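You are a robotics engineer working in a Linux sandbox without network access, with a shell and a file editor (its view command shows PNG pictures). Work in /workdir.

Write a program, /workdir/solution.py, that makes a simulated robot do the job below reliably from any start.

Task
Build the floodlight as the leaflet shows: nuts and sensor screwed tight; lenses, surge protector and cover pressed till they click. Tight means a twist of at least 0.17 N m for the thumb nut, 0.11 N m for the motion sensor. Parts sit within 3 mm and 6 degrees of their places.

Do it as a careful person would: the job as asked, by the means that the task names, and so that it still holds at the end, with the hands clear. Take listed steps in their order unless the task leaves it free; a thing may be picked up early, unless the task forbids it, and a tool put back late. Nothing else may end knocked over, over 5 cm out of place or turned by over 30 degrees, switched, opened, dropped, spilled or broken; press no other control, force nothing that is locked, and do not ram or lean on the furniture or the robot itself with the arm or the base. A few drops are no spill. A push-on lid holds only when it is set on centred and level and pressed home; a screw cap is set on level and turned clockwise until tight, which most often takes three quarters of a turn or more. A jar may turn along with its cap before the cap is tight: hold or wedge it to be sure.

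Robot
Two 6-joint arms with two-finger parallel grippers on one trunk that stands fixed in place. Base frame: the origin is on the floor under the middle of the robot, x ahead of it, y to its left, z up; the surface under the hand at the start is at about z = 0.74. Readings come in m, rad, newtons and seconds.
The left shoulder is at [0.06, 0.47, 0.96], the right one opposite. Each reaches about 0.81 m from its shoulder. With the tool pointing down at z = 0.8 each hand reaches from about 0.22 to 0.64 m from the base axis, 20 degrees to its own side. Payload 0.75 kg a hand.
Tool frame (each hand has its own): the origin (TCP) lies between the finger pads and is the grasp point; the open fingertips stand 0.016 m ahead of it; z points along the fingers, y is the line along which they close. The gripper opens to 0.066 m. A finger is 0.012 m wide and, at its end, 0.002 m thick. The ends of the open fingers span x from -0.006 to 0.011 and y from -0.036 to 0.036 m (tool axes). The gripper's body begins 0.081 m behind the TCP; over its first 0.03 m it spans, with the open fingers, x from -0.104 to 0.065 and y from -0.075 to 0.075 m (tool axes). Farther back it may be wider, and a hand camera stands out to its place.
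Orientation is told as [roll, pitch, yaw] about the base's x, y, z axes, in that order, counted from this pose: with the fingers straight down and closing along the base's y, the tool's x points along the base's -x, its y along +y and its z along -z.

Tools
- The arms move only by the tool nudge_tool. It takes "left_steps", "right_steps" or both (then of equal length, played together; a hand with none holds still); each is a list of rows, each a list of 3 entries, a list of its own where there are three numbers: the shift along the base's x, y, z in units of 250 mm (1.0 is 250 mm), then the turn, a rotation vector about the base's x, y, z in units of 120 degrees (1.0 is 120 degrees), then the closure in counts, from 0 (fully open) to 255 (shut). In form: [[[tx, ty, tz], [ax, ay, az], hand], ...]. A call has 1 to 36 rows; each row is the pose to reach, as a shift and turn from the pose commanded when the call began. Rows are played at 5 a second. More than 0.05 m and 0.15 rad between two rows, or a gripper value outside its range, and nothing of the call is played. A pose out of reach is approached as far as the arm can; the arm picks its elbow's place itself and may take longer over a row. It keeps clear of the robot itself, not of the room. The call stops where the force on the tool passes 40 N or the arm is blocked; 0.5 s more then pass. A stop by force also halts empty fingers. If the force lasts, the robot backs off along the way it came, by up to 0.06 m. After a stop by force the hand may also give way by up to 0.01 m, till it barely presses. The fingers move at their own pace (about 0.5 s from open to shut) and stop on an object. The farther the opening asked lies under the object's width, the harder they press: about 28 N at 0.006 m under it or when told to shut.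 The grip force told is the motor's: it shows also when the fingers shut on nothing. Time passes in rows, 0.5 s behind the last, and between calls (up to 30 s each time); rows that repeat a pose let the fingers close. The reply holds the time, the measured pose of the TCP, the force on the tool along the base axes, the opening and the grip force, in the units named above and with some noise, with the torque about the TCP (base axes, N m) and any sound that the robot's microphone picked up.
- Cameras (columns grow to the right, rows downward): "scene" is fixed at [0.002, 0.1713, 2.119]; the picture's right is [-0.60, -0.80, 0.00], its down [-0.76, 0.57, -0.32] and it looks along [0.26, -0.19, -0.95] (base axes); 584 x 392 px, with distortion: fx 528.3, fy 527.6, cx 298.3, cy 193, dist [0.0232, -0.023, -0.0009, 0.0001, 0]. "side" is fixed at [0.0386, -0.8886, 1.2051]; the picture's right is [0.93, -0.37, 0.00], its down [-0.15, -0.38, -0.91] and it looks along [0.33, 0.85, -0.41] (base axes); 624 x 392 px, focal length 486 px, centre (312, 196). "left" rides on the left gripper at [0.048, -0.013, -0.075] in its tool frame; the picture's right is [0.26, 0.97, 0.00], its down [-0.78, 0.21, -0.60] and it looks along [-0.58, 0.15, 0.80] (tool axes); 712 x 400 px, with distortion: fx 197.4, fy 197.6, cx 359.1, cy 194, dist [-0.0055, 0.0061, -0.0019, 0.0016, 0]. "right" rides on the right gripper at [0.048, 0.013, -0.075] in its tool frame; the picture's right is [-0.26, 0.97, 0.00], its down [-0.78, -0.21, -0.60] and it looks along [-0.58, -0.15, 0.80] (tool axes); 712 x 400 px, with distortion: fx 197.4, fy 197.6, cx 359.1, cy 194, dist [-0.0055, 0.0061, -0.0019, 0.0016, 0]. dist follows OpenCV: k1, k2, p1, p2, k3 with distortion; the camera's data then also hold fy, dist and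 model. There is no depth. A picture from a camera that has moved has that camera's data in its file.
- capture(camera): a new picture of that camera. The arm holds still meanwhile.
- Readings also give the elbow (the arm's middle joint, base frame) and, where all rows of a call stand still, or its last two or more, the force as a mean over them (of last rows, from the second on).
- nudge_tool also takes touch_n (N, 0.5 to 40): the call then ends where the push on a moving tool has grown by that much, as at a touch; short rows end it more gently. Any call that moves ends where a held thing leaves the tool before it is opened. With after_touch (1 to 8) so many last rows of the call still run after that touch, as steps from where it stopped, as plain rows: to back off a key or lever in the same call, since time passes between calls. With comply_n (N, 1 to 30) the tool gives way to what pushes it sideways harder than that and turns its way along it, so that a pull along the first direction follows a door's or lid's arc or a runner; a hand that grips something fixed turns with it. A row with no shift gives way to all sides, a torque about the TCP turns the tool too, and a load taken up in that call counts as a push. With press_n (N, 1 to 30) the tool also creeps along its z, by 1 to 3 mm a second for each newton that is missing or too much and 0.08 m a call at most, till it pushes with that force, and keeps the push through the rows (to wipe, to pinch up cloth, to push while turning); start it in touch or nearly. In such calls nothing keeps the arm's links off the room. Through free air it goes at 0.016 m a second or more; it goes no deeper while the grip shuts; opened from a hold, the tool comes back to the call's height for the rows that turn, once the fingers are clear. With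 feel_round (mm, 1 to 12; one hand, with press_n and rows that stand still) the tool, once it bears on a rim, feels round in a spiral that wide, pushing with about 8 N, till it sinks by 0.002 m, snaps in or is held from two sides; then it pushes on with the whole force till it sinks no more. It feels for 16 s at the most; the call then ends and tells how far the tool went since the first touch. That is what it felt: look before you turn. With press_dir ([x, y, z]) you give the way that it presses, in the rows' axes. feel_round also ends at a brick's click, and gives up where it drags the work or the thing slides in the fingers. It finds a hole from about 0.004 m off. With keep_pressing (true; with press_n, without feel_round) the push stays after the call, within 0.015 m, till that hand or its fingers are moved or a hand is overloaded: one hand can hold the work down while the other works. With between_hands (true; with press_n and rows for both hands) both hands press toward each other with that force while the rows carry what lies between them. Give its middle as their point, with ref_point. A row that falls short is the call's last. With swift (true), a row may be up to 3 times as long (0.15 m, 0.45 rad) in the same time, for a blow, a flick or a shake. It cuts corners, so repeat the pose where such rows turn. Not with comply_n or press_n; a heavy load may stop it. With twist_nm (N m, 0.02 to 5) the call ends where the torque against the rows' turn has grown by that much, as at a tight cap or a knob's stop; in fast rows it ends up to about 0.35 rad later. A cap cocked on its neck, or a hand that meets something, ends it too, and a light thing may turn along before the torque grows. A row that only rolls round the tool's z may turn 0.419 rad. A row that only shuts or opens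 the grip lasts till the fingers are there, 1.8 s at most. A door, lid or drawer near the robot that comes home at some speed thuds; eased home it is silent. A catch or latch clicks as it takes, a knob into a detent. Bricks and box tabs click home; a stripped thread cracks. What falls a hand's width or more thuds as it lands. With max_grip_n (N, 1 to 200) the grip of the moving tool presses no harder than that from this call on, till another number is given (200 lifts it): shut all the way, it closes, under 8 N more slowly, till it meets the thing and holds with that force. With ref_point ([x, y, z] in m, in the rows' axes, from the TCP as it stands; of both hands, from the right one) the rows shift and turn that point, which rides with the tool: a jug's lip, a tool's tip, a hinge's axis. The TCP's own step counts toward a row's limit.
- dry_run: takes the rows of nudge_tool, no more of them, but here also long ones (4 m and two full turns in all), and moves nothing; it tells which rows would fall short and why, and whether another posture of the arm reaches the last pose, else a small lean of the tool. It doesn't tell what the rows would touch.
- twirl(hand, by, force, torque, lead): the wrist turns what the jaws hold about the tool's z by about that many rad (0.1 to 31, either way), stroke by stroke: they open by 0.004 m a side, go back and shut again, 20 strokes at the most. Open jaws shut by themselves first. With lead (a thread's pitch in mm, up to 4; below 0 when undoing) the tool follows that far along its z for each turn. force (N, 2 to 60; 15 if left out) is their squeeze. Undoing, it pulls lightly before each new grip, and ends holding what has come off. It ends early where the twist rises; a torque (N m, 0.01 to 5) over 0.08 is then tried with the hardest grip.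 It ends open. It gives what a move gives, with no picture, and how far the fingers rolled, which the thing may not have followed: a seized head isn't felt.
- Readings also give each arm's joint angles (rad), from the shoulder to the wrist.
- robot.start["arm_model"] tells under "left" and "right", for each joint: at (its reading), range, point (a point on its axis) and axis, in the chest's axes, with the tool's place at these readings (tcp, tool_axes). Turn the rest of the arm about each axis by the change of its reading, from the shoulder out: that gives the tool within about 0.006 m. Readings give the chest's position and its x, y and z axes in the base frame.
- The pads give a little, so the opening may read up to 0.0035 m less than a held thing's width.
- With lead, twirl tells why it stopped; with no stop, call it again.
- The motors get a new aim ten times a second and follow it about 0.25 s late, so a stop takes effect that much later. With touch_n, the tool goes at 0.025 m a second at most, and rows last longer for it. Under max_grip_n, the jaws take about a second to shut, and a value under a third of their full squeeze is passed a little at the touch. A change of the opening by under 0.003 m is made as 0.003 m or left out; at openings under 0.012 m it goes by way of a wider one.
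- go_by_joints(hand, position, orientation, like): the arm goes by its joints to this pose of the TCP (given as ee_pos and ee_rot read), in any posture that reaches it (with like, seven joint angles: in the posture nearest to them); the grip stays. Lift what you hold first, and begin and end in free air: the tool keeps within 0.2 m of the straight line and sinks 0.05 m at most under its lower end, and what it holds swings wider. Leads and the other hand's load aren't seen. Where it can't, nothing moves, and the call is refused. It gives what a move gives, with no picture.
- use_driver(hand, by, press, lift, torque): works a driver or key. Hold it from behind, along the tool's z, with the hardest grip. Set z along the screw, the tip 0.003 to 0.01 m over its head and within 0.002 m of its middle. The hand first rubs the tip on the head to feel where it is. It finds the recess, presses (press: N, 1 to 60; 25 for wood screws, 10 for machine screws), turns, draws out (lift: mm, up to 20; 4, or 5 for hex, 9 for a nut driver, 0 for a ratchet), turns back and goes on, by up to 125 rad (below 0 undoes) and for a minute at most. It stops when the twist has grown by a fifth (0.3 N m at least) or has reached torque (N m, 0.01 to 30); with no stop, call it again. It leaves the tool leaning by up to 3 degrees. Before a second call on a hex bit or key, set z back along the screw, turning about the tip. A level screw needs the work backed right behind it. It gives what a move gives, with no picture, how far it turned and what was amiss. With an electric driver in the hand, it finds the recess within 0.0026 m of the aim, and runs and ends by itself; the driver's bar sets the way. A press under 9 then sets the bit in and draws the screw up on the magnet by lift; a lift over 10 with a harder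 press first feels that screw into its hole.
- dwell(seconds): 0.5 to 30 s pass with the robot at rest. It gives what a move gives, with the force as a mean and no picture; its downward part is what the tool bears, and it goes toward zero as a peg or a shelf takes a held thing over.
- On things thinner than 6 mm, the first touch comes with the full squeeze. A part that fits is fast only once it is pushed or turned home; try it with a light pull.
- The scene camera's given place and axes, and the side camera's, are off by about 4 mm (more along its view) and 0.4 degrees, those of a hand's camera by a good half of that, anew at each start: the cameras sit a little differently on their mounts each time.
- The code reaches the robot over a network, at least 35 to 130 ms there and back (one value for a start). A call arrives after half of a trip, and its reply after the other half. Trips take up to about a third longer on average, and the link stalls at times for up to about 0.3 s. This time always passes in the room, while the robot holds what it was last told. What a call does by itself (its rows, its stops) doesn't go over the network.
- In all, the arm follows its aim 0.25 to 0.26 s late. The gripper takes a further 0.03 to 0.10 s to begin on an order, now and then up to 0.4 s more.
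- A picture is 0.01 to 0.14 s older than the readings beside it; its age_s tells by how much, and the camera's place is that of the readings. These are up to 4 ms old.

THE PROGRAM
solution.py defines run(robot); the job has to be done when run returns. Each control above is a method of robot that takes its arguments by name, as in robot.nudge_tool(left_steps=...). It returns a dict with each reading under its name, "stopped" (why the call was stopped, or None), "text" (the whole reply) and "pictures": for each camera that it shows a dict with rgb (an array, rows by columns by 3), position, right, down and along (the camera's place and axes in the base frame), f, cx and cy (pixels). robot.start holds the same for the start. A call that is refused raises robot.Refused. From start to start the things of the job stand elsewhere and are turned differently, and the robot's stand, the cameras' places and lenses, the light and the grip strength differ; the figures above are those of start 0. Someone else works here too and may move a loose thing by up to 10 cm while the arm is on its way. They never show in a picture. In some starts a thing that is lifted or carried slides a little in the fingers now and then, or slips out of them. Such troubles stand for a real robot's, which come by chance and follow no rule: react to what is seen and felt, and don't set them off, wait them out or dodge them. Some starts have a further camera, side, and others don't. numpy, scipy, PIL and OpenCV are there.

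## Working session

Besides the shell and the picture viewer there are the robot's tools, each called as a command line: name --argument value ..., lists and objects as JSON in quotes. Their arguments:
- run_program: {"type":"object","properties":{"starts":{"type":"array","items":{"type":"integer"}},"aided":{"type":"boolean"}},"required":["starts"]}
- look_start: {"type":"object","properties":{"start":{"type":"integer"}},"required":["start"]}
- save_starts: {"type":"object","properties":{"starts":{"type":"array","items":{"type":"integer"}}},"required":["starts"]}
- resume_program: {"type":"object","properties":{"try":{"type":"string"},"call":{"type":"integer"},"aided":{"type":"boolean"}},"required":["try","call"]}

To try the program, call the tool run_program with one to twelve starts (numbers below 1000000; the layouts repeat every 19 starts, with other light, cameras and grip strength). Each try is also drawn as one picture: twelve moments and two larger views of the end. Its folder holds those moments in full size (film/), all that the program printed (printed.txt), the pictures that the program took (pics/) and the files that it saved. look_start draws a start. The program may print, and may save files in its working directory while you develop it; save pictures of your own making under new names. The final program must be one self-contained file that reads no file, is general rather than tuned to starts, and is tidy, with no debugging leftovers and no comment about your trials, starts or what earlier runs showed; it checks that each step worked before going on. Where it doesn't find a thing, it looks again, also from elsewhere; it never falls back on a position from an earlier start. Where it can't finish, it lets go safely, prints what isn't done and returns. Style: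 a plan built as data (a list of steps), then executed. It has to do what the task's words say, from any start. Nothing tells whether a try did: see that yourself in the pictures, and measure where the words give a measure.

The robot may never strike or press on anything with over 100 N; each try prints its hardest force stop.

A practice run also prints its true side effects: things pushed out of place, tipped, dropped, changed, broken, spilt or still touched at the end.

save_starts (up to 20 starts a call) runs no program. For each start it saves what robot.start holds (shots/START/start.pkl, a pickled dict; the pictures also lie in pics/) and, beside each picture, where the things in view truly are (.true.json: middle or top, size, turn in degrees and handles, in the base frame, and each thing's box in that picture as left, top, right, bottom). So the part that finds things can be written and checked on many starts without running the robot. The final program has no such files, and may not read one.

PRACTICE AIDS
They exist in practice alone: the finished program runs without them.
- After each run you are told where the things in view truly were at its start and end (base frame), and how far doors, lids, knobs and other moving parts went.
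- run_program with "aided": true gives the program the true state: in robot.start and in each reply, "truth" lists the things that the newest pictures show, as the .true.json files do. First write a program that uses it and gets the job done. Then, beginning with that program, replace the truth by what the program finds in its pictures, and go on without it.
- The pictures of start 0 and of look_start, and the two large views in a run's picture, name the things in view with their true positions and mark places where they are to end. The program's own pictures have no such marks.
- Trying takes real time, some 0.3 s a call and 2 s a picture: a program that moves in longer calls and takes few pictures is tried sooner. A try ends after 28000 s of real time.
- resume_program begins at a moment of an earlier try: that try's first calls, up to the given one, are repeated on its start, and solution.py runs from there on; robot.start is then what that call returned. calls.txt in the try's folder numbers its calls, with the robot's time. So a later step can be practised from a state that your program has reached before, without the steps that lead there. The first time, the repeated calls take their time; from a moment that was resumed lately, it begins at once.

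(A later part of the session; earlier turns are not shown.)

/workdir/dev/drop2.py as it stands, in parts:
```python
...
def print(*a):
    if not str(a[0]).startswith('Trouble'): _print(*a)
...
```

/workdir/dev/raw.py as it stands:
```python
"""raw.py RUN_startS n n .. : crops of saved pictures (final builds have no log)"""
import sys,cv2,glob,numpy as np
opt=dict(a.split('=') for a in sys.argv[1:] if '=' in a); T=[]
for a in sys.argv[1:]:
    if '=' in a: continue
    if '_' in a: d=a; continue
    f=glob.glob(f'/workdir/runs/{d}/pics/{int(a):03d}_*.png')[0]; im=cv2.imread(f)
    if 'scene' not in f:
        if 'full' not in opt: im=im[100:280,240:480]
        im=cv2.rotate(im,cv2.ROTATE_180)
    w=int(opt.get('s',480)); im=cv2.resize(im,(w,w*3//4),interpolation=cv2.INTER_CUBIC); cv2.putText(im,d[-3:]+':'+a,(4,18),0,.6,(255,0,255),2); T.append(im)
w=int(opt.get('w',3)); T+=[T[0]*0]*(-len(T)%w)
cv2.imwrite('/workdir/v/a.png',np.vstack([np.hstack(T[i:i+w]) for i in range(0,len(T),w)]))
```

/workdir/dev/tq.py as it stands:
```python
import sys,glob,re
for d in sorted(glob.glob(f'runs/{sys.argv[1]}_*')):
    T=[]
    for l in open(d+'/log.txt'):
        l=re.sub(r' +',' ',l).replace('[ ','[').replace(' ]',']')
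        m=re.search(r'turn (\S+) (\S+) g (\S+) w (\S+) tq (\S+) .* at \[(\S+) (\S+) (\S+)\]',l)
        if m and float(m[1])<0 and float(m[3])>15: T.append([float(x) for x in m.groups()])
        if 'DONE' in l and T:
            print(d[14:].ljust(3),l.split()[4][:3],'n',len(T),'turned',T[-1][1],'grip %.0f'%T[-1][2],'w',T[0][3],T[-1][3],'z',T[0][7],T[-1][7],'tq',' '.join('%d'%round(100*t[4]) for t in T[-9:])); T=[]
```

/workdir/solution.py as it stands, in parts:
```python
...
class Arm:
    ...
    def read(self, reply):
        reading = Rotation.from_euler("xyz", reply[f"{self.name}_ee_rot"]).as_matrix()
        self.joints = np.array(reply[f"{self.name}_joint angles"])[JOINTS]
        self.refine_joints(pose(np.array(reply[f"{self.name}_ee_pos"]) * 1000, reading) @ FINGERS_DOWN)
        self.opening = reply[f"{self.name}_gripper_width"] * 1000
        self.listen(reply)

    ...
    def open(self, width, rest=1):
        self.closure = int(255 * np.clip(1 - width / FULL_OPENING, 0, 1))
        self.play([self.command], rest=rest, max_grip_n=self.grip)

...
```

```bash
cd /workdir && python3 dev/raw.py full=1 s=400 w=4 043_start311 428 430 043_start315 512 514 043_start316 390 392 043_start317 113 116 043_start318 245 247 043_start310 482 508 043_start313 719 739 757 769
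```

```text
(no output)
```

View /workdir/v/a.png

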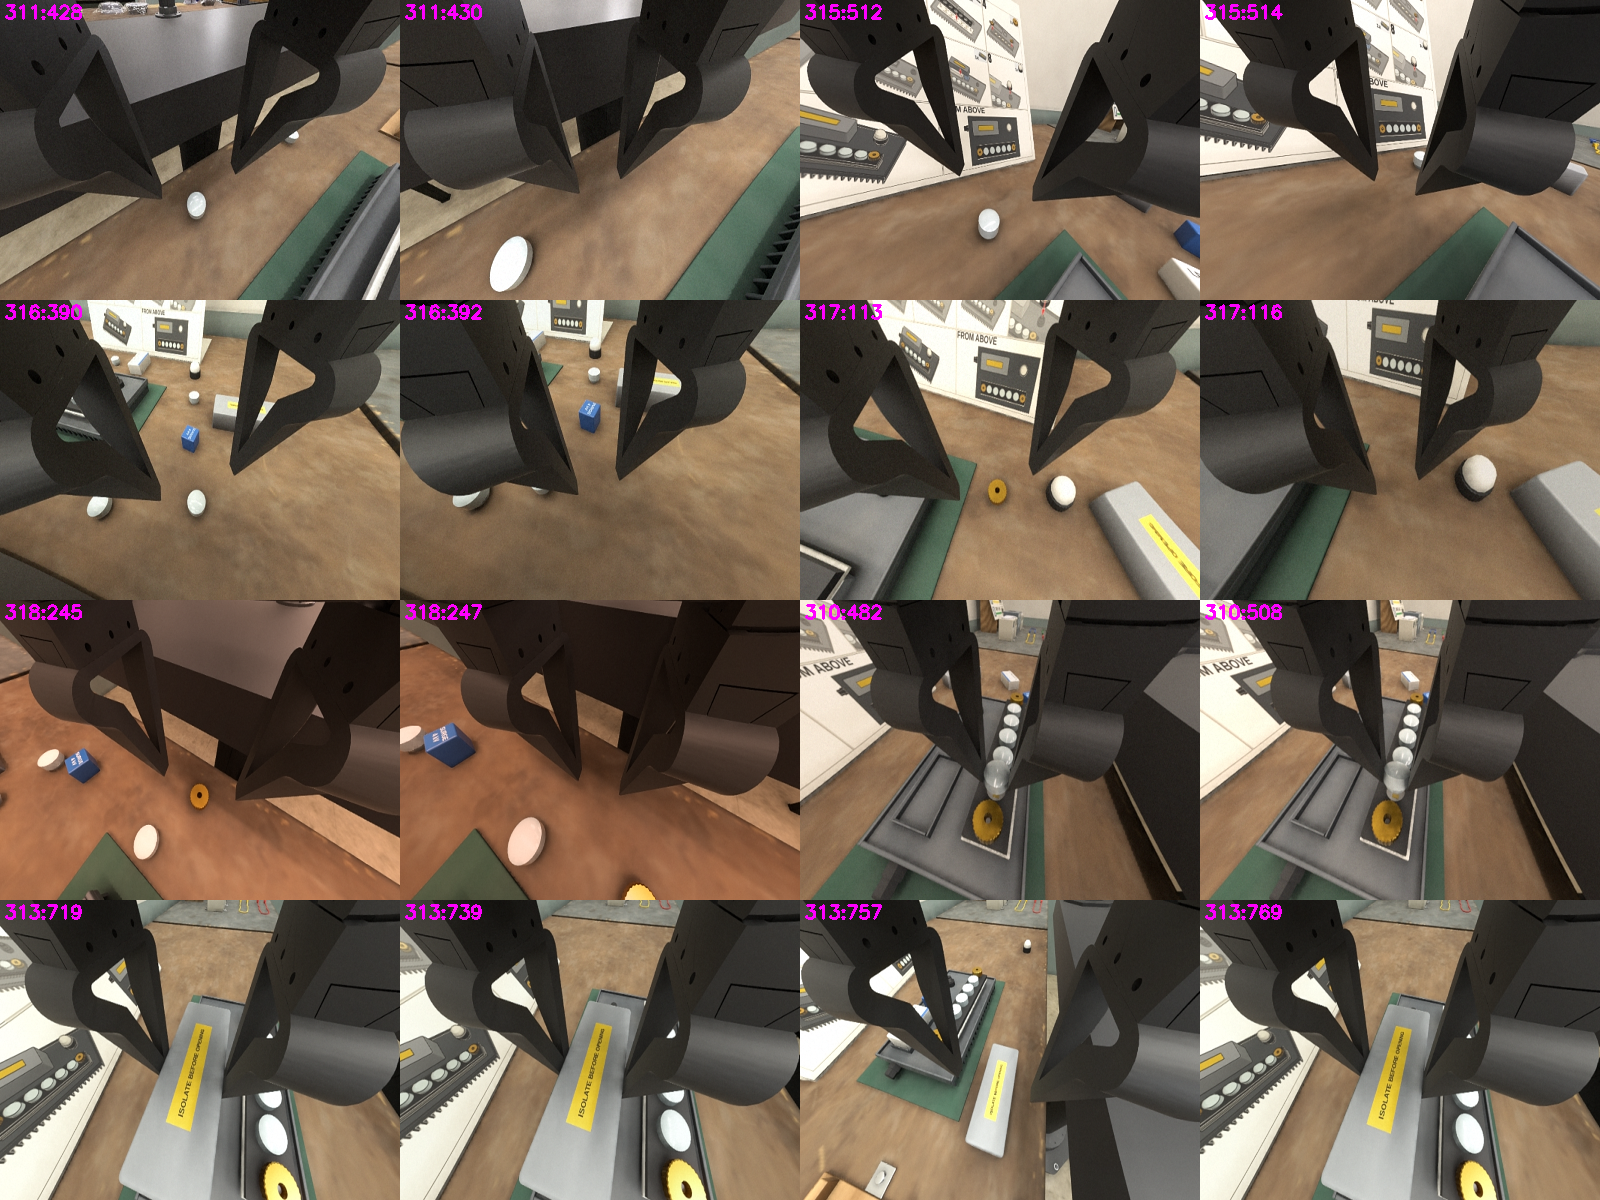

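```bash
cd /workdir && cmp solution.py runs/043_start308/solution.py && cmp solution.py final_043.py && echo same && grep -nE "open\(|pickle|truth|imwrite|np\.load|np\.save|import os|import sys|print\(" solution.py; python3 - <<'E'
import ast,re
s=open('/workdir/solution.py').read(); t=ast.parse(s)
names=set()
for n in ast.walk(t):
    if isinstance(n,(ast.FunctionDef,ast.ClassDef)): names.add(n.name)
    if isinstance(n,ast.Name) and isinstance(n.ctx,ast.Store): names.add(n.id)
    if isinstance(n,ast.alias): names.add((n.asname or n.name))
print('used once:',[n for n in names if len(re.findall(r'\b'+re.escape(n)+r'\b',s))<2])
def fn(path,name):
    src=open(path).read()
    return [ast.get_source_segment(src,n) for n in ast.walk(ast.parse(src)) if isinstance(n,ast.FunctionDef) and n.name==name]
for f,n in (('g_job','screw'),('g_job','regrip'),('d_arm','spin')): print(n,'unchanged since run 037:',fn(f'/workdir/src/{f}.py',n)==fn(f'/workdir/src_037/{f}.py',n))
E
python3 dev/tq.py 037 | tail -14
```

```text
same
753:    def open(self, width, rest=1):
761:            self.open(0, rest=2)
1487:            arm.open(kind.size[0] + 4)
1512:        self.arm.open(self.arm.opening + 8, rest=2)
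1599:        arm.open(kind.size[0] + 16)
1604:        arm.open(0)
1670:                print(f"Trouble: {trouble}")
1700:    print("Not done: " + ", ".join(left) if left else "The floodlight is built.")
used once: ['run']
screw unchanged since run 037: True
regrip unchanged since run 037: True
spin unchanged since run 037: True
107 nut n 16 turned 38.64 grip 30 w 23.8 23.8 z 4.1 3.8 tq 8 17 21 23 23 22 30 35 37
107 sen n 8 turned 18.89 grip 29 w 30.5 30.5 z 4.7 4.4 tq 10 4 7 13 21 20 32 29
108 nut n 15 turned 38.72 grip 32 w 23.6 23.6 z 1.7 1.6 tq 6 11 23 24 24 26 25 37 35
108 nut n 14 turned 38.38 grip 31 w 23.4 23.4 z 6.8 6.5 tq 16 17 14 15 22 28 29 34 34
108 sen n 10 turned 19.15 grip 33 w 30.4 30.8 z 1.6 6.7 tq 9 5 9 17 20 18 23 29 31
109 nut n 12 turned 38.4 grip 31 w 23.5 23.5 z 2.6 2.4 tq 4 8 10 16 22 20 25 34 37
109 nut n 14 turned 38.38 grip 32 w 23.5 23.5 z 6.5 6.1 tq 9 16 15 20 21 20 33 41 37
109 sen n 6 turned 18.49 grip 30 w 31.4 31.2 z 1.9 1.8 tq 5 17 20 23 27 29
110 nut n 13 turned 38.6 grip 32 w 23.7 23.6 z 6.9 7.1 tq 6 10 6 18 24 26 29 30 38
110 nut n 13 turned 38.46 grip 31 w 23.6 23.6 z 3.1 2.9 tq 9 11 9 18 19 18 31 31 42
110 sen n 8 turned 18.61 grip 31 w 31.0 30.7 z 5.5 5.6 tq 6 17 18 25 24 27 25 38
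111 nut n 13 turned 38.46 grip 31 w 23.4 23.4 z 5.2 4.8 tq 5 7 15 16 21 28 24 34 47
111 nut n 14 turned 38.52 grip 33 w 23.4 23.4 z 5.8 5.9 tq 8 8 21 22 21 26 34 33 40
111 sen n 10 turned 18.87 grip 32 w 30.4 30.4 z 6.5 6.3 tq 8 12 14 14 21 21 22 29 30
```

run_program --starts '[319,320,321,322,323,324,325]' --aided false

```text
start 319: the program ran to its end; ended at 1240 s after 827 calls; force stops 0; side effects: none; picture: runs/044_start319/film.png
truly, at the start (base frame, m): diode board middle [0.395, 0.358, 0.757], turned 4.0 degrees; lens plate middle [0.392, 0.428, 0.759], turned 0.0 degrees; lamp driver middle [0.562, -0.097, 0.751], turned -136.0 degrees; thumb nut middle [0.264, 0.297, 0.746], turned 90.0 degrees; thumb nut middle [0.253, 0.181, 0.746], turned 78.0 degrees; frosted lens middle [0.272, 0.047, 0.749], turned -103.0 degrees; frosted lens middle [0.298, 0.202, 0.749], turned -176.0 degrees; frosted lens middle [0.287, -0.195, 0.749], turned 9.0 degrees; frosted lens middle [0.334, -0.387, 0.749], turned 31.0 degrees; frosted lens middle [0.257, -0.268, 0.749], turned -67.0 degrees; surge protector middle [0.462, -0.154, 0.752], turned 97.0 degrees; gear cover middle [0.458, -0.279, 0.755], turned 71.0 degrees; motion sensor middle [0.4, -0.16, 0.755], turned -131.0 degrees; floodlight body middle [0.422, 0.099, 0.766], turned -90.0 degrees; leaflet middle [0.741, -0.005, 0.873], turned -97.0 degrees
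truly, at the end (base frame, m): diode board middle [0.378, 0.09, 0.774], turned -89.0 degrees; lens plate middle [0.378, 0.09, 0.779], turned -89.0 degrees; lamp driver middle [0.452, 0.16, 0.774], turned -89.0 degrees; thumb nut middle [0.377, 0.178, 0.788], turned 69.0 degrees; thumb nut middle [0.38, 0.002, 0.788], turned 24.0 degrees; frosted lens middle [0.378, 0.12, 0.785], turned -117.0 degrees; frosted lens middle [0.377, 0.15, 0.785], turned 159.0 degrees; frosted lens middle [0.378, 0.09, 0.785], turned 11.0 degrees; frosted lens middle [0.379, 0.03, 0.785], turned 107.0 degrees; frosted lens middle [0.379, 0.06, 0.785], turned -81.0 degrees; surge protector middle [0.453, 0.098, 0.775], turned -179.0 degrees; gear cover middle [0.453, 0.14, 0.778], turned 91.0 degrees; motion sensor middle [0.455, 0.02, 0.786], turned -93.0 degrees
Trouble: the lens sits askew in the fingers
The floodlight is built.

start 320: the program ran to its end; ended at 957 s after 646 calls; force stops 0; side effects: none; picture: runs/044_start320/film.png
truly, at the start (base frame, m): diode board middle [0.392, 0.202, 0.757], turned 0.0 degrees; lens plate middle [0.392, 0.278, 0.759], turned 0.0 degrees; lamp driver middle [0.33, -0.336, 0.751], turned -30.0 degrees; thumb nut middle [0.238, -0.004, 0.746], turned -59.0 degrees; thumb nut middle [0.243, 0.084, 0.746], turned -31.0 degrees; frosted lens middle [0.242, -0.103, 0.749], turned -107.0 degrees; frosted lens middle [0.231, -0.188, 0.749], turned 54.0 degrees; frosted lens middle [0.613, -0.379, 0.749], turned 149.0 degrees; frosted lens middle [0.306, -0.031, 0.749], turned 113.0 degrees; frosted lens middle [0.483, -0.354, 0.749], turned 93.0 degrees; surge protector middle [0.253, -0.366, 0.752], turned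 -103.0 degrees; gear cover middle [0.559, -0.275, 0.755], turned -167.0 degrees; motion sensor middle [0.425, -0.276, 0.755], turned -40.0 degrees; floodlight body middle [0.422, -0.051, 0.766], turned -90.0 degrees; leaflet middle [0.761, -0.064, 0.873], turned -87.0 degrees
truly, at the end (base frame, m): diode board middle [0.383, -0.06, 0.774], turned -91.0 degrees; lens plate middle [0.384, -0.06, 0.779], turned -91.0 degrees; lamp driver middle [0.459, 0.006, 0.774], turned 89.0 degrees; thumb nut middle [0.382, -0.148, 0.788], turned 161.0 degrees; thumb nut middle [0.385, 0.028, 0.788], turned 48.0 degrees; frosted lens middle [0.384, -0.03, 0.785], turned -17.0 degrees; frosted lens middle [0.384, -0.06, 0.785], turned -22.0 degrees; frosted lens middle [0.383, -0.12, 0.785], turned -137.0 degrees; frosted lens middle [0.385, 0.0, 0.785], turned 143.0 degrees; frosted lens middle [0.383, -0.09, 0.785], turned 167.0 degrees; surge protector middle [0.458, -0.055, 0.775], turned 89.0 degrees; gear cover middle [0.459, -0.013, 0.778], turned -91.0 degrees; motion sensor middle [0.457, -0.133, 0.786], turned -21.0 degrees; open polybag middle [0.412, 0.91, 0.779]
The floodlight is built.

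start 321: the program ran to its end; ended at 976 s after 681 calls; force stops 0; side effects: none; picture: runs/044_start321/film.png
truly, at the start (base frame, m): diode board middle [0.392, 0.252, 0.757], turned 0.0 degrees; lens plate middle [0.395, 0.32, 0.759], turned -5.0 degrees; lamp driver middle [0.474, -0.37, 0.751], turned -28.0 degrees; thumb nut middle [0.266, 0.179, 0.746], turned 75.0 degrees; thumb nut middle [0.287, -0.225, 0.746], turned -115.0 degrees; frosted lens middle [0.571, -0.189, 0.749], turned 47.0 degrees; frosted lens middle [0.242, 0.05, 0.749], turned -93.0 degrees; frosted lens middle [0.312, -0.04, 0.749], turned 60.0 degrees; frosted lens middle [0.286, -0.346, 0.749], turned 70.0 degrees; frosted lens middle [0.609, -0.239, 0.749], turned -2.0 degrees; surge protector middle [0.241, -0.08, 0.752], turned 53.0 degrees; gear cover middle [0.437, -0.252, 0.755], turned 79.0 degrees; motion sensor middle [0.348, -0.221, 0.755], turned -78.0 degrees; floodlight body middle [0.422, -0.001, 0.766], turned -90.0 degrees; leaflet middle [0.7, 0.056, 0.873], turned -88.0 degrees
truly, at the end (base frame, m): diode board middle [0.381, -0.011, 0.774], turned -91.0 degrees; lens plate middle [0.381, -0.011, 0.779], turned -90.0 degrees; lamp driver middle [0.457, 0.057, 0.774], turned 89.0 degrees; thumb nut middle [0.383, 0.078, 0.788], turned 38.0 degrees; thumb nut middle [0.38, -0.098, 0.788], turned -134.0 degrees; frosted lens middle [0.381, -0.011, 0.785], turned 77.0 degrees; frosted lens middle [0.382, 0.049, 0.785], turned -14.0 degrees; frosted lens middle [0.382, 0.019, 0.785], turned 29.0 degrees; frosted lens middle [0.381, -0.071, 0.785], turned 129.0 degrees; frosted lens middle [0.381, -0.041, 0.785], turned 74.0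 degrees; surge protector middle [0.456, -0.006, 0.775], turned -1.0 degrees; gear cover middle [0.457, 0.037, 0.778], turned 89.0 degrees; motion sensor middle [0.455, -0.084, 0.786], turned -73.0 degrees; open polybag middle [0.413, 0.96, 0.779]
The floodlight is built.

start 322: the program ran to its end; ended at 1248 s after 815 calls; force stops 0; side effects: none; picture: runs/044_start322/film.png
truly, at the start (base frame, m): diode board middle [0.392, 0.352, 0.757], turned 0.0 degrees; lens plate middle [0.392, 0.428, 0.759], turned 0.0 degrees; lamp driver middle [0.385, -0.189, 0.751], turned 97.0 degrees; thumb nut middle [0.568, 0.111, 0.746], turned 148.0 degrees; thumb nut middle [0.236, 0.254, 0.746], turned 103.0 degrees; frosted lens middle [0.273, 0.009, 0.749], turned 125.0 degrees; frosted lens middle [0.567, -0.044, 0.749], turned -71.0 degrees; frosted lens middle [0.239, -0.093, 0.749], turned 176.0 degrees; frosted lens middle [0.267, -0.159, 0.749], turned 151.0 degrees; frosted lens middle [0.554, -0.099, 0.749], turned -93.0 degrees; surge protector middle [0.419, -0.257, 0.752], turned -115.0 degrees; gear cover middle [0.534, -0.155, 0.755], turned -176.0 degrees; motion sensor middle [0.402, -0.33, 0.755], turned 41.0 degrees; floodlight body middle [0.422, 0.099, 0.766], turned -90.0 degrees; leaflet middle [0.726, 0.124, 0.873], turned -82.0 degrees
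truly, at the end (base frame, m): diode board middle [0.384, 0.088, 0.774], turned -91.0 degrees; lens plate middle [0.384, 0.088, 0.779], turned -91.0 degrees; lamp driver middle [0.46, 0.155, 0.774], turned 89.0 degrees; thumb nut middle [0.382, 0.0, 0.788], turned 107.0 degrees; thumb nut middle [0.385, 0.176, 0.788], turned -156.0 degrees; frosted lens middle [0.385, 0.148, 0.785], turned 94.0 degrees; frosted lens middle [0.385, 0.118, 0.785], turned -47.0 degrees; frosted lens middle [0.384, 0.088, 0.785], turned -126.0 degrees; frosted lens middle [0.383, 0.028, 0.785], turned -149.0 degrees; frosted lens middle [0.384, 0.058, 0.785], turned -79.0 degrees; surge protector middle [0.459, 0.093, 0.775], turned -91.0 degrees; gear cover middle [0.459, 0.136, 0.778], turned -91.0 degrees; motion sensor middle [0.457, 0.015, 0.786], turned 86.0 degrees
The floodlight is built.

start 323: the program ran to its end; ended at 1119 s after 703 calls; force stops 0; side effects: none; picture: runs/044_start323/film.png
truly, at the start (base frame, m): diode board middle [0.392, 0.252, 0.757], turned 0.0 degrees; lens plate middle [0.392, 0.328, 0.759], turned 0.0 degrees; lamp driver middle [0.348, -0.447, 0.751], turned 45.0 degrees; thumb nut middle [0.241, 0.001, 0.746], turned -111.0 degrees; thumb nut middle [0.553, 0.067, 0.746], turned -136.0 degrees; frosted lens middle [0.288, 0.159, 0.749], turned 27.0 degrees; frosted lens middle [0.382, -0.37, 0.749], turned 159.0 degrees; frosted lens middle [0.253, -0.408, 0.749], turned 67.0 degrees; frosted lens middle [0.257, -0.066, 0.749], turned 4.0 degrees; frosted lens middle [0.431, -0.465, 0.749], turned -112.0 degrees; surge protector middle [0.591, -0.383, 0.752], turned -111.0 degrees; gear cover middle [0.347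, -0.283, 0.755], turned 158.0 degrees; motion sensor middle [0.638, -0.2, 0.755], turned 79.0 degrees; floodlight body middle [0.422, -0.001, 0.766], turned -90.0 degrees; leaflet middle [0.712, 0.074, 0.873], turned -91.0 degrees
truly, at the end (base frame, m): diode board middle [0.384, -0.013, 0.774], turned -91.0 degrees; lens plate middle [0.385, -0.013, 0.779], turned -91.0 degrees; lamp driver middle [0.46, 0.055, 0.774], turned 89.0 degrees; thumb nut middle [0.383, -0.1, 0.788], turned 110.0 degrees; thumb nut middle [0.386, 0.076, 0.788], turned -140.0 degrees; frosted lens middle [0.386, 0.047, 0.785], turned -4.0 degrees; frosted lens middle [0.385, -0.013, 0.785], turned -127.0 degrees; frosted lens middle [0.385, -0.043, 0.785], turned 141.0 degrees; frosted lens middle [0.386, 0.017, 0.785], turned -27.0 degrees; frosted lens middle [0.384, -0.073, 0.785], turned -24.0 degrees; surge protector middle [0.46, -0.007, 0.775], turned -1.0 degrees; gear cover middle [0.46, 0.035, 0.778], turned -91.0 degrees; motion sensor middle [0.458, -0.085, 0.786], turned 141.0 degrees
The floodlight is built.

start 324: the program ran to its end; ended at 1070 s after 700 calls; force stops 0; side effects: none; picture: runs/044_start324/film.png
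truly, at the start (base frame, m): diode board middle [0.392, 0.352, 0.757], turned 0.0 degrees; lens plate middle [0.392, 0.428, 0.759], turned 0.0 degrees; lamp driver middle [0.456, -0.37, 0.751], turned 161.0 degrees; thumb nut middle [0.571, 0.079, 0.746], turned -22.0 degrees; thumb nut middle [0.26, 0.1, 0.746], turned 97.0 degrees; frosted lens middle [0.343, -0.116, 0.749], turned -175.0 degrees; frosted lens middle [0.383, -0.274, 0.749], turned -174.0 degrees; frosted lens middle [0.292, -0.111, 0.749], turned 100.0 degrees; frosted lens middle [0.263, 0.047, 0.749], turned -90.0 degrees; frosted lens middle [0.614, -0.136, 0.749], turned 103.0 degrees; surge protector middle [0.383, -0.381, 0.752], turned -43.0 degrees; gear cover middle [0.476, -0.184, 0.755], turned -113.0 degrees; motion sensor middle [0.234, -0.08, 0.755], turned 114.0 degrees; floodlight body middle [0.422, 0.099, 0.766], turned -90.0 degrees; leaflet middle [0.749, 0.06, 0.873], turned -89.0 degrees
truly, at the end (base frame, m): diode board middle [0.384, 0.09, 0.774], turned -90.0 degrees; lens plate middle [0.384, 0.09, 0.779], turned -90.0 degrees; lamp driver middle [0.459, 0.158, 0.774], turned -90.0 degrees; thumb nut middle [0.384, 0.003, 0.788], turned -56.0 degrees; thumb nut middle [0.384, 0.179, 0.788], turned 78.0 degrees; frosted lens middle [0.384, 0.09, 0.785], turned -175.0 degrees; frosted lens middle [0.384, 0.03, 0.785], turned -114.0 degrees; frosted lens middle [0.384, 0.12, 0.785], turned 85.0 degrees; frosted lens middle [0.384, 0.15, 0.785], turned -135.0 degrees; frosted lens middle [0.384, 0.06, 0.785], turned 164.0 degrees; surge protector middle [0.459, 0.097, 0.775], turned 0.0 degrees; gear cover middle [0.459, 0.139, 0.778], turned -90.0 degrees; motion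 sensor middle [0.459, 0.019, 0.786], turned -137.0 degrees
The floodlight is built.

start 325: the program ran to its end; ended at 1054 s after 713 calls; force stops 0; side effects: none; picture: runs/044_start325/film.png
truly, at the start (base frame, m): diode board middle [0.395, 0.357, 0.757], turned 0.0 degrees; lens plate middle [0.392, 0.428, 0.759], turned 0.0 degrees; lamp driver middle [0.435, -0.123, 0.751], turned -19.0 degrees; thumb nut middle [0.274, -0.043, 0.746], turned -2.0 degrees; thumb nut middle [0.225, -0.084, 0.746], turned -168.0 degrees; frosted lens middle [0.524, -0.135, 0.749], turned 159.0 degrees; frosted lens middle [0.266, 0.074, 0.749], turned -7.0 degrees; frosted lens middle [0.239, 0.133, 0.749], turned -146.0 degrees; frosted lens middle [0.274, -0.153, 0.749], turned -96.0 degrees; frosted lens middle [0.407, -0.189, 0.749], turned -26.0 degrees; surge protector middle [0.383, -0.298, 0.752], turned 173.0 degrees; gear cover middle [0.608, -0.235, 0.755], turned -95.0 degrees; motion sensor middle [0.35, -0.174, 0.755], turned -38.0 degrees; floodlight body middle [0.422, 0.099, 0.766], turned -90.0 degrees
truly, at the end (base frame, m): diode board middle [0.379, 0.092, 0.774], turned -89.0 degrees; lens plate middle [0.379, 0.092, 0.779], turned -89.0 degrees; lamp driver middle [0.452, 0.162, 0.774], turned 92.0 degrees; thumb nut middle [0.377, 0.18, 0.788], turned 7.0 degrees; thumb nut middle [0.382, 0.004, 0.788], turned 69.0 degrees; frosted lens middle [0.379, 0.092, 0.785], turned 175.0 degrees; frosted lens middle [0.378, 0.122, 0.785], turned -21.0 degrees; frosted lens middle [0.377, 0.152, 0.785], turned -70.0 degrees; frosted lens middle [0.38, 0.062, 0.785], turned -50.0 degrees; frosted lens middle [0.38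, 0.032, 0.785], turned 50.0 degrees; surge protector middle [0.454, 0.1, 0.775], turned -178.0 degrees; gear cover middle [0.453, 0.143, 0.778], turned -88.0 degrees; motion sensor middle [0.456, 0.022, 0.786], turned 11.0 degrees
The floodlight is built.
```

```bash
cd /workdir && python3 - <<'E'
import numpy as np,cv2,glob
# true end places as reported (mm): board, plate, driver, surge, cover (x,y,yaw); sensor; nuts; lenses
D={
307:"385 -11 -91 385 -12 -91 460 56 89 459 -6 -91 460 37 89 458 -84 385 77 383 -99 386 48 385 18 385 -12 384 -42 384 -72",
308:"386 89 -91 386 89 -91 461 156 -91 461 94 -1 461 137 -91 459 16 384 1 387 177 387 149 386 59 385 29 386 89 387 119",
309:"384 40 -90 383 40 -90 459 108 90 459 45 90 459 88 -90 458 -33 384 128 383 -48 383 100 383 10 383 70 383 -20 383 40",
310:"335 -110 -90 335 -112 -90 409 -42 -90 409 -105 91 409 -62 -90 410 -183 335 -199 334 -23 335 -82 335 -52 335 -172 335 -142 335 -112",
311:"381 -11 -91 382 -13 -91 458 55 -91 457 -7 89 458 35 -91 455 -85 383 76 380 -100 382 -13 381 -43 381 -73 383 17 383 47",
312:"383 -10 -90 384 -11 -90 458 58 -90 459 -4 180 459 38 -90 459 -82 384 78 384 -98 384 49 384 19 384 -11 384 -71 384 -41",
313:"378 90 -92 378 90 -92 454 156 -92 453 94 88 454 137 -92 450 16 380 179 375 3 380 150 378 90 376 60 375 30 379 120",
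314:"376 -113 -91 376 -113 -91 454 -46 -91 452 -108 179 453 -66 -92 450 -186 379 -24 375 -200 377 -83 378 -53 376 -113 375 -173 376 -143",
315:"387 87 -90 387 88 -90 461 156 -90 461 95 -180 461 137 90 462 17 387 0 385 176 387 28 387 58 386 148 386 118 387 88",
316:"334 -62 -91 335 -62 -91 410 6 89 409 -56 -91 410 -13 90 408 -134 333 -149 335 27 335 -32 335 -2 335 -62 334 -92 334 -122",
317:"381 -9 -91 381 -9 -91 457 58 89 456 -4 -91 457 38 90 455 -82 382 79 380 -97 381 -9 382 21 382 51 380 -69 381 -39",
318:"381 40 -91 381 40 -91 457 106 -91 457 44 -1 457 87 -91 455 -34 383 128 380 -48 380 -20 382 100 381 70 381 10 381 40",
319:"378 90 -89 378 90 -89 452 160 -89 453 98 -179 453 140 91 455 20 377 178 380 2 378 120 377 150 378 90 379 30 379 60",
320:"383 -60 -91 384 -60 -91 459 6 89 458 -55 89 459 -13 -91 457 -133 382 -148 385 28 384 -30 384 -60 383 -120 385 0 383 -90",
321:"381 -11 -91 381 -11 -90 457 57 89 456 -6 -1 457 37 89 455 -84 383 78 380 -98 381 -11 382 49 382 19 381 -71 381 -41",
322:"384 88 -91 384 88 -91 460 155 89 459 93 -91 459 136 -91 457 15 382 0 385 176 385 148 385 118 384 88 383 28 384 58",
323:"384 -13 -91 385 -13 -91 460 55 89 460 -7 -1 460 35 -91 458 -85 383 -100 386 76 386 47 385 -13 385 -43 386 17 384 -73",
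324:"384 90 -90 384 90 -90 459 158 -90 459 97 0 459 139 -90 459 19 384 3 384 179 384 90 384 30 384 120 384 150 384 60",
325:"379 92 -89 379 92 -89 452 162 92 454 100 -178 453 143 -88 456 22 377 180 382 4 379 92 378 122 377 152 380 62 380 32"}
want=np.array([0,0,75+68j,75+6j,75+48.5j,75-72j,-60j,-30j,0,30j,60j])
for s,t in D.items():
    v=np.array(t.split(),float); B=v[:15].reshape(5,3); R=v[15:].reshape(-1,2)@(1,1j)
    a,b=sorted(R[1:3],key=np.imag); o=(a+b)/2; r=(b-a)/abs(b-a)/1j      # body frame from the two studs
    P=(np.r_[B[:,:2]@(1,1j),R[0],sorted(R[3:],key=np.imag)]-o)/r
    per=np.array([180,180,180,90,180]); dy=(B[:,2]+90-np.degrees(np.angle(r))+per/2)%per-per/2
    print(s,'worst offset %.1f mm, worst turn %.1f deg'%(abs(P-want).max(),abs(dy).max()))
T=[]
for s in range(319,326):
    im=cv2.imread(sorted(glob.glob(f'runs/044_start{s}/film/11_*.png'))[0]); H,W=im.shape[:2]
    b,g,r=[im[...,i].astype(int) for i in range(3)]
    n,l,st,c=cv2.connectedComponentsWithStats(cv2.dilate(((g>r+12)&(g>b+4)&(g<130)).astype(np.uint8),np.ones((9,9))))
    k=1+np.argmax([st[i,4]*(abs(c[i,0]-W/2)<W/4)*(abs(c[i,1]-H/2)<H/4) for i in range(1,n)])
    x,y=st[k,0]+st[k,2]//2,st[k,1]+st[k,3]//2
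    cr=cv2.resize(im[max(y-55,0):y+55,max(x-80,0):x+80],(400,275),interpolation=cv2.INTER_CUBIC); cv2.putText(cr,str(s),(4,20),0,0.7,(0,255,255),2); T.append(cr)
T.append(T[0]*0); cv2.imwrite('v/a.png',np.vstack([np.hstack(T[i:i+4]) for i in (0,4)]))
E
ls runs/044_start319/pics | grep png | sed 's/.png//; s/_left/l/; s/_right/r/; s/_scene/S/' | tr '\n' ' '; cmp solution.py runs/044_start319/solution.py && echo && echo same file
```

```text
307 worst offset 1.7 mm, worst turn 0.3 deg
308 worst offset 1.0 mm, worst turn 0.0 deg
309 worst offset 0.8 mm, worst turn 0.3 deg
310 worst offset 1.3 mm, worst turn 0.7 deg
311 worst offset 1.4 mm, worst turn 0.0 deg
312 worst offset 1.0 mm, worst turn 0.0 deg
313 worst offset 1.3 mm, worst turn 0.4 deg
314 worst offset 1.4 mm, worst turn 0.7 deg
315 worst offset 1.4 mm, worst turn 0.7 deg
316 worst offset 1.4 mm, worst turn 0.7 deg
317 worst offset 0.8 mm, worst turn 0.7 deg
318 worst offset 1.0 mm, worst turn 0.0 deg
319 worst offset 0.8 mm, worst turn 0.0 deg
320 worst offset 1.0 mm, worst turn 0.0 deg
321 worst offset 1.1 mm, worst turn 1.0 deg
322 worst offset 1.0 mm, worst turn 0.0 deg
323 worst offset 1.4 mm, worst turn 0.0 deg
324 worst offset 1.0 mm, worst turn 0.0 deg
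325 worst offset 1.2 mm, worst turn 0.6 deg
000l 000r 000S 000_side 008S 011r 013r 016r 018r 021r 026l 029l 031l 034l 036l 040S 043l 045l 053l 055l 066l 070S 072l 075l 083l 085l 100l 103S 105l 107l 116l 118l 129l 137l 143l 157l 171l 182l 195l 208l 220l 231l 260l 264S 266l 268l 276l 279l 294l 304l 314l 324l 335l 346l 358l 389l 392S 394r 396r 403r 405r 424S 426r 428r 435r 437r 457S 459r 461r 482l 484l 491l 493l 502l 517S 519l 521l 529l 531l 545S 547l 549l 557l 559l 567l 584l 598S 600l 602l 608l 610l 624S 626r 628r 652l 654l 662l 664l 675S 677r 679r 701l 704l 713l 715l 725l 728S 730r 732r 749l 751l 761l 763l 779S 781r 783r 803l 805l 811l 813l 830l 846l 859l 875l 
same file
```

View /workdir/v/a.png

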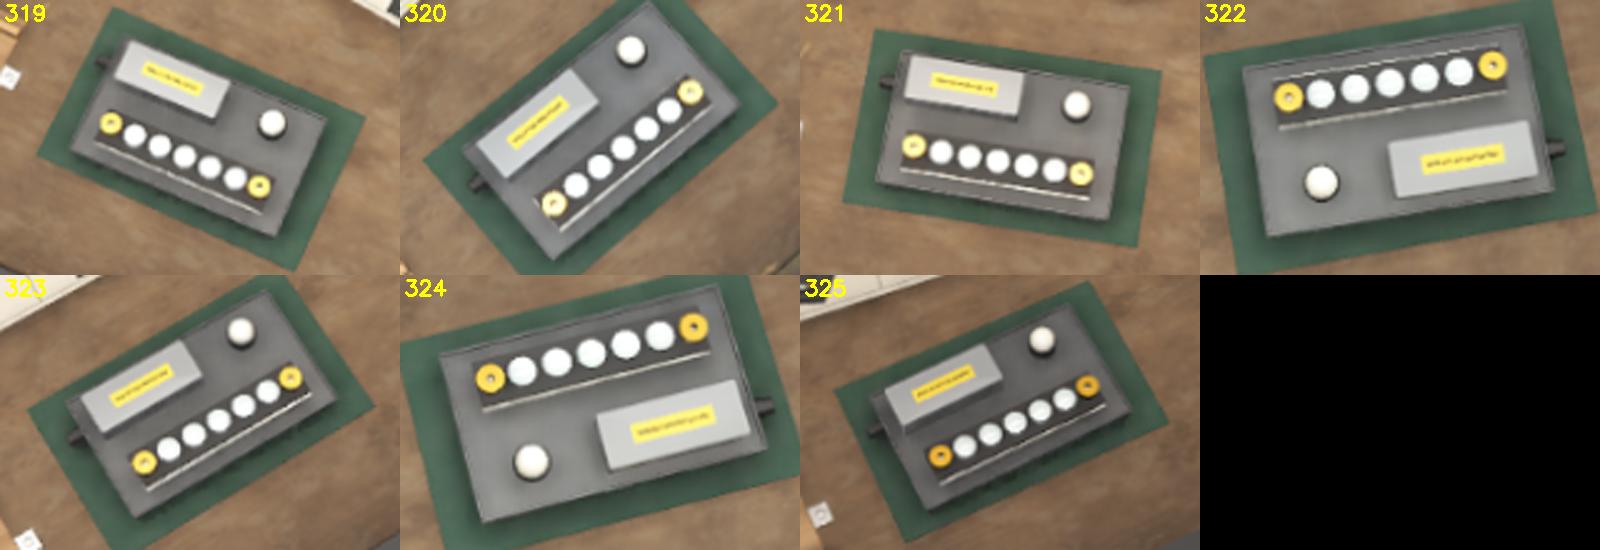

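```bash
cd /workdir && python3 dev/raw.py s=400 w=3 044_start319 493 502 519 559 567 584
```

```text
(no output)
```

View /workdir/v/a.png

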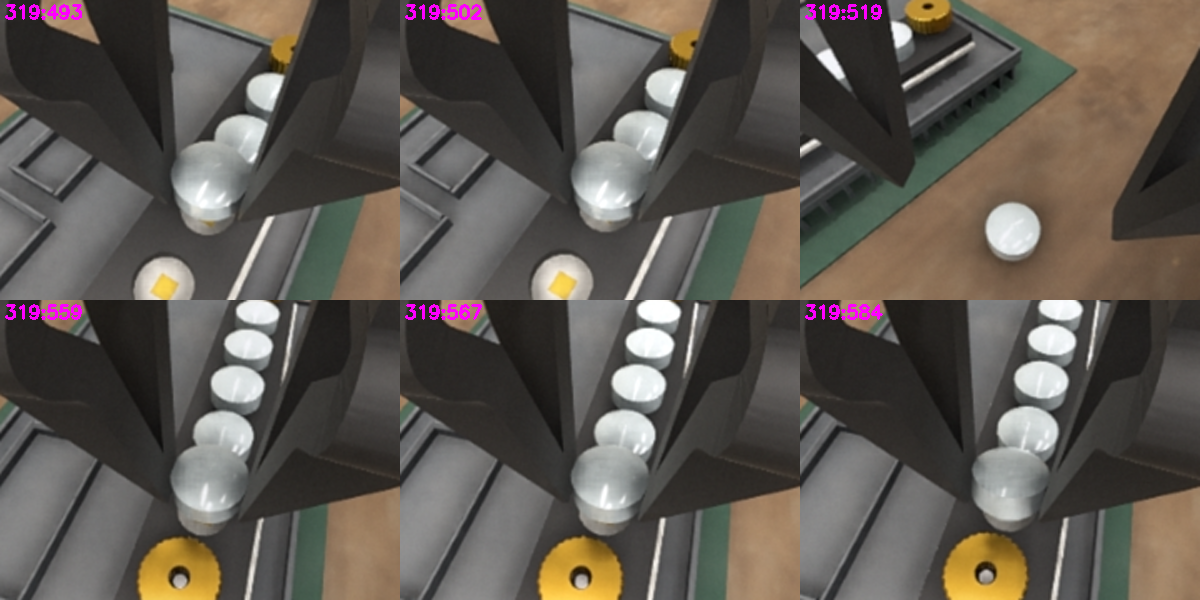

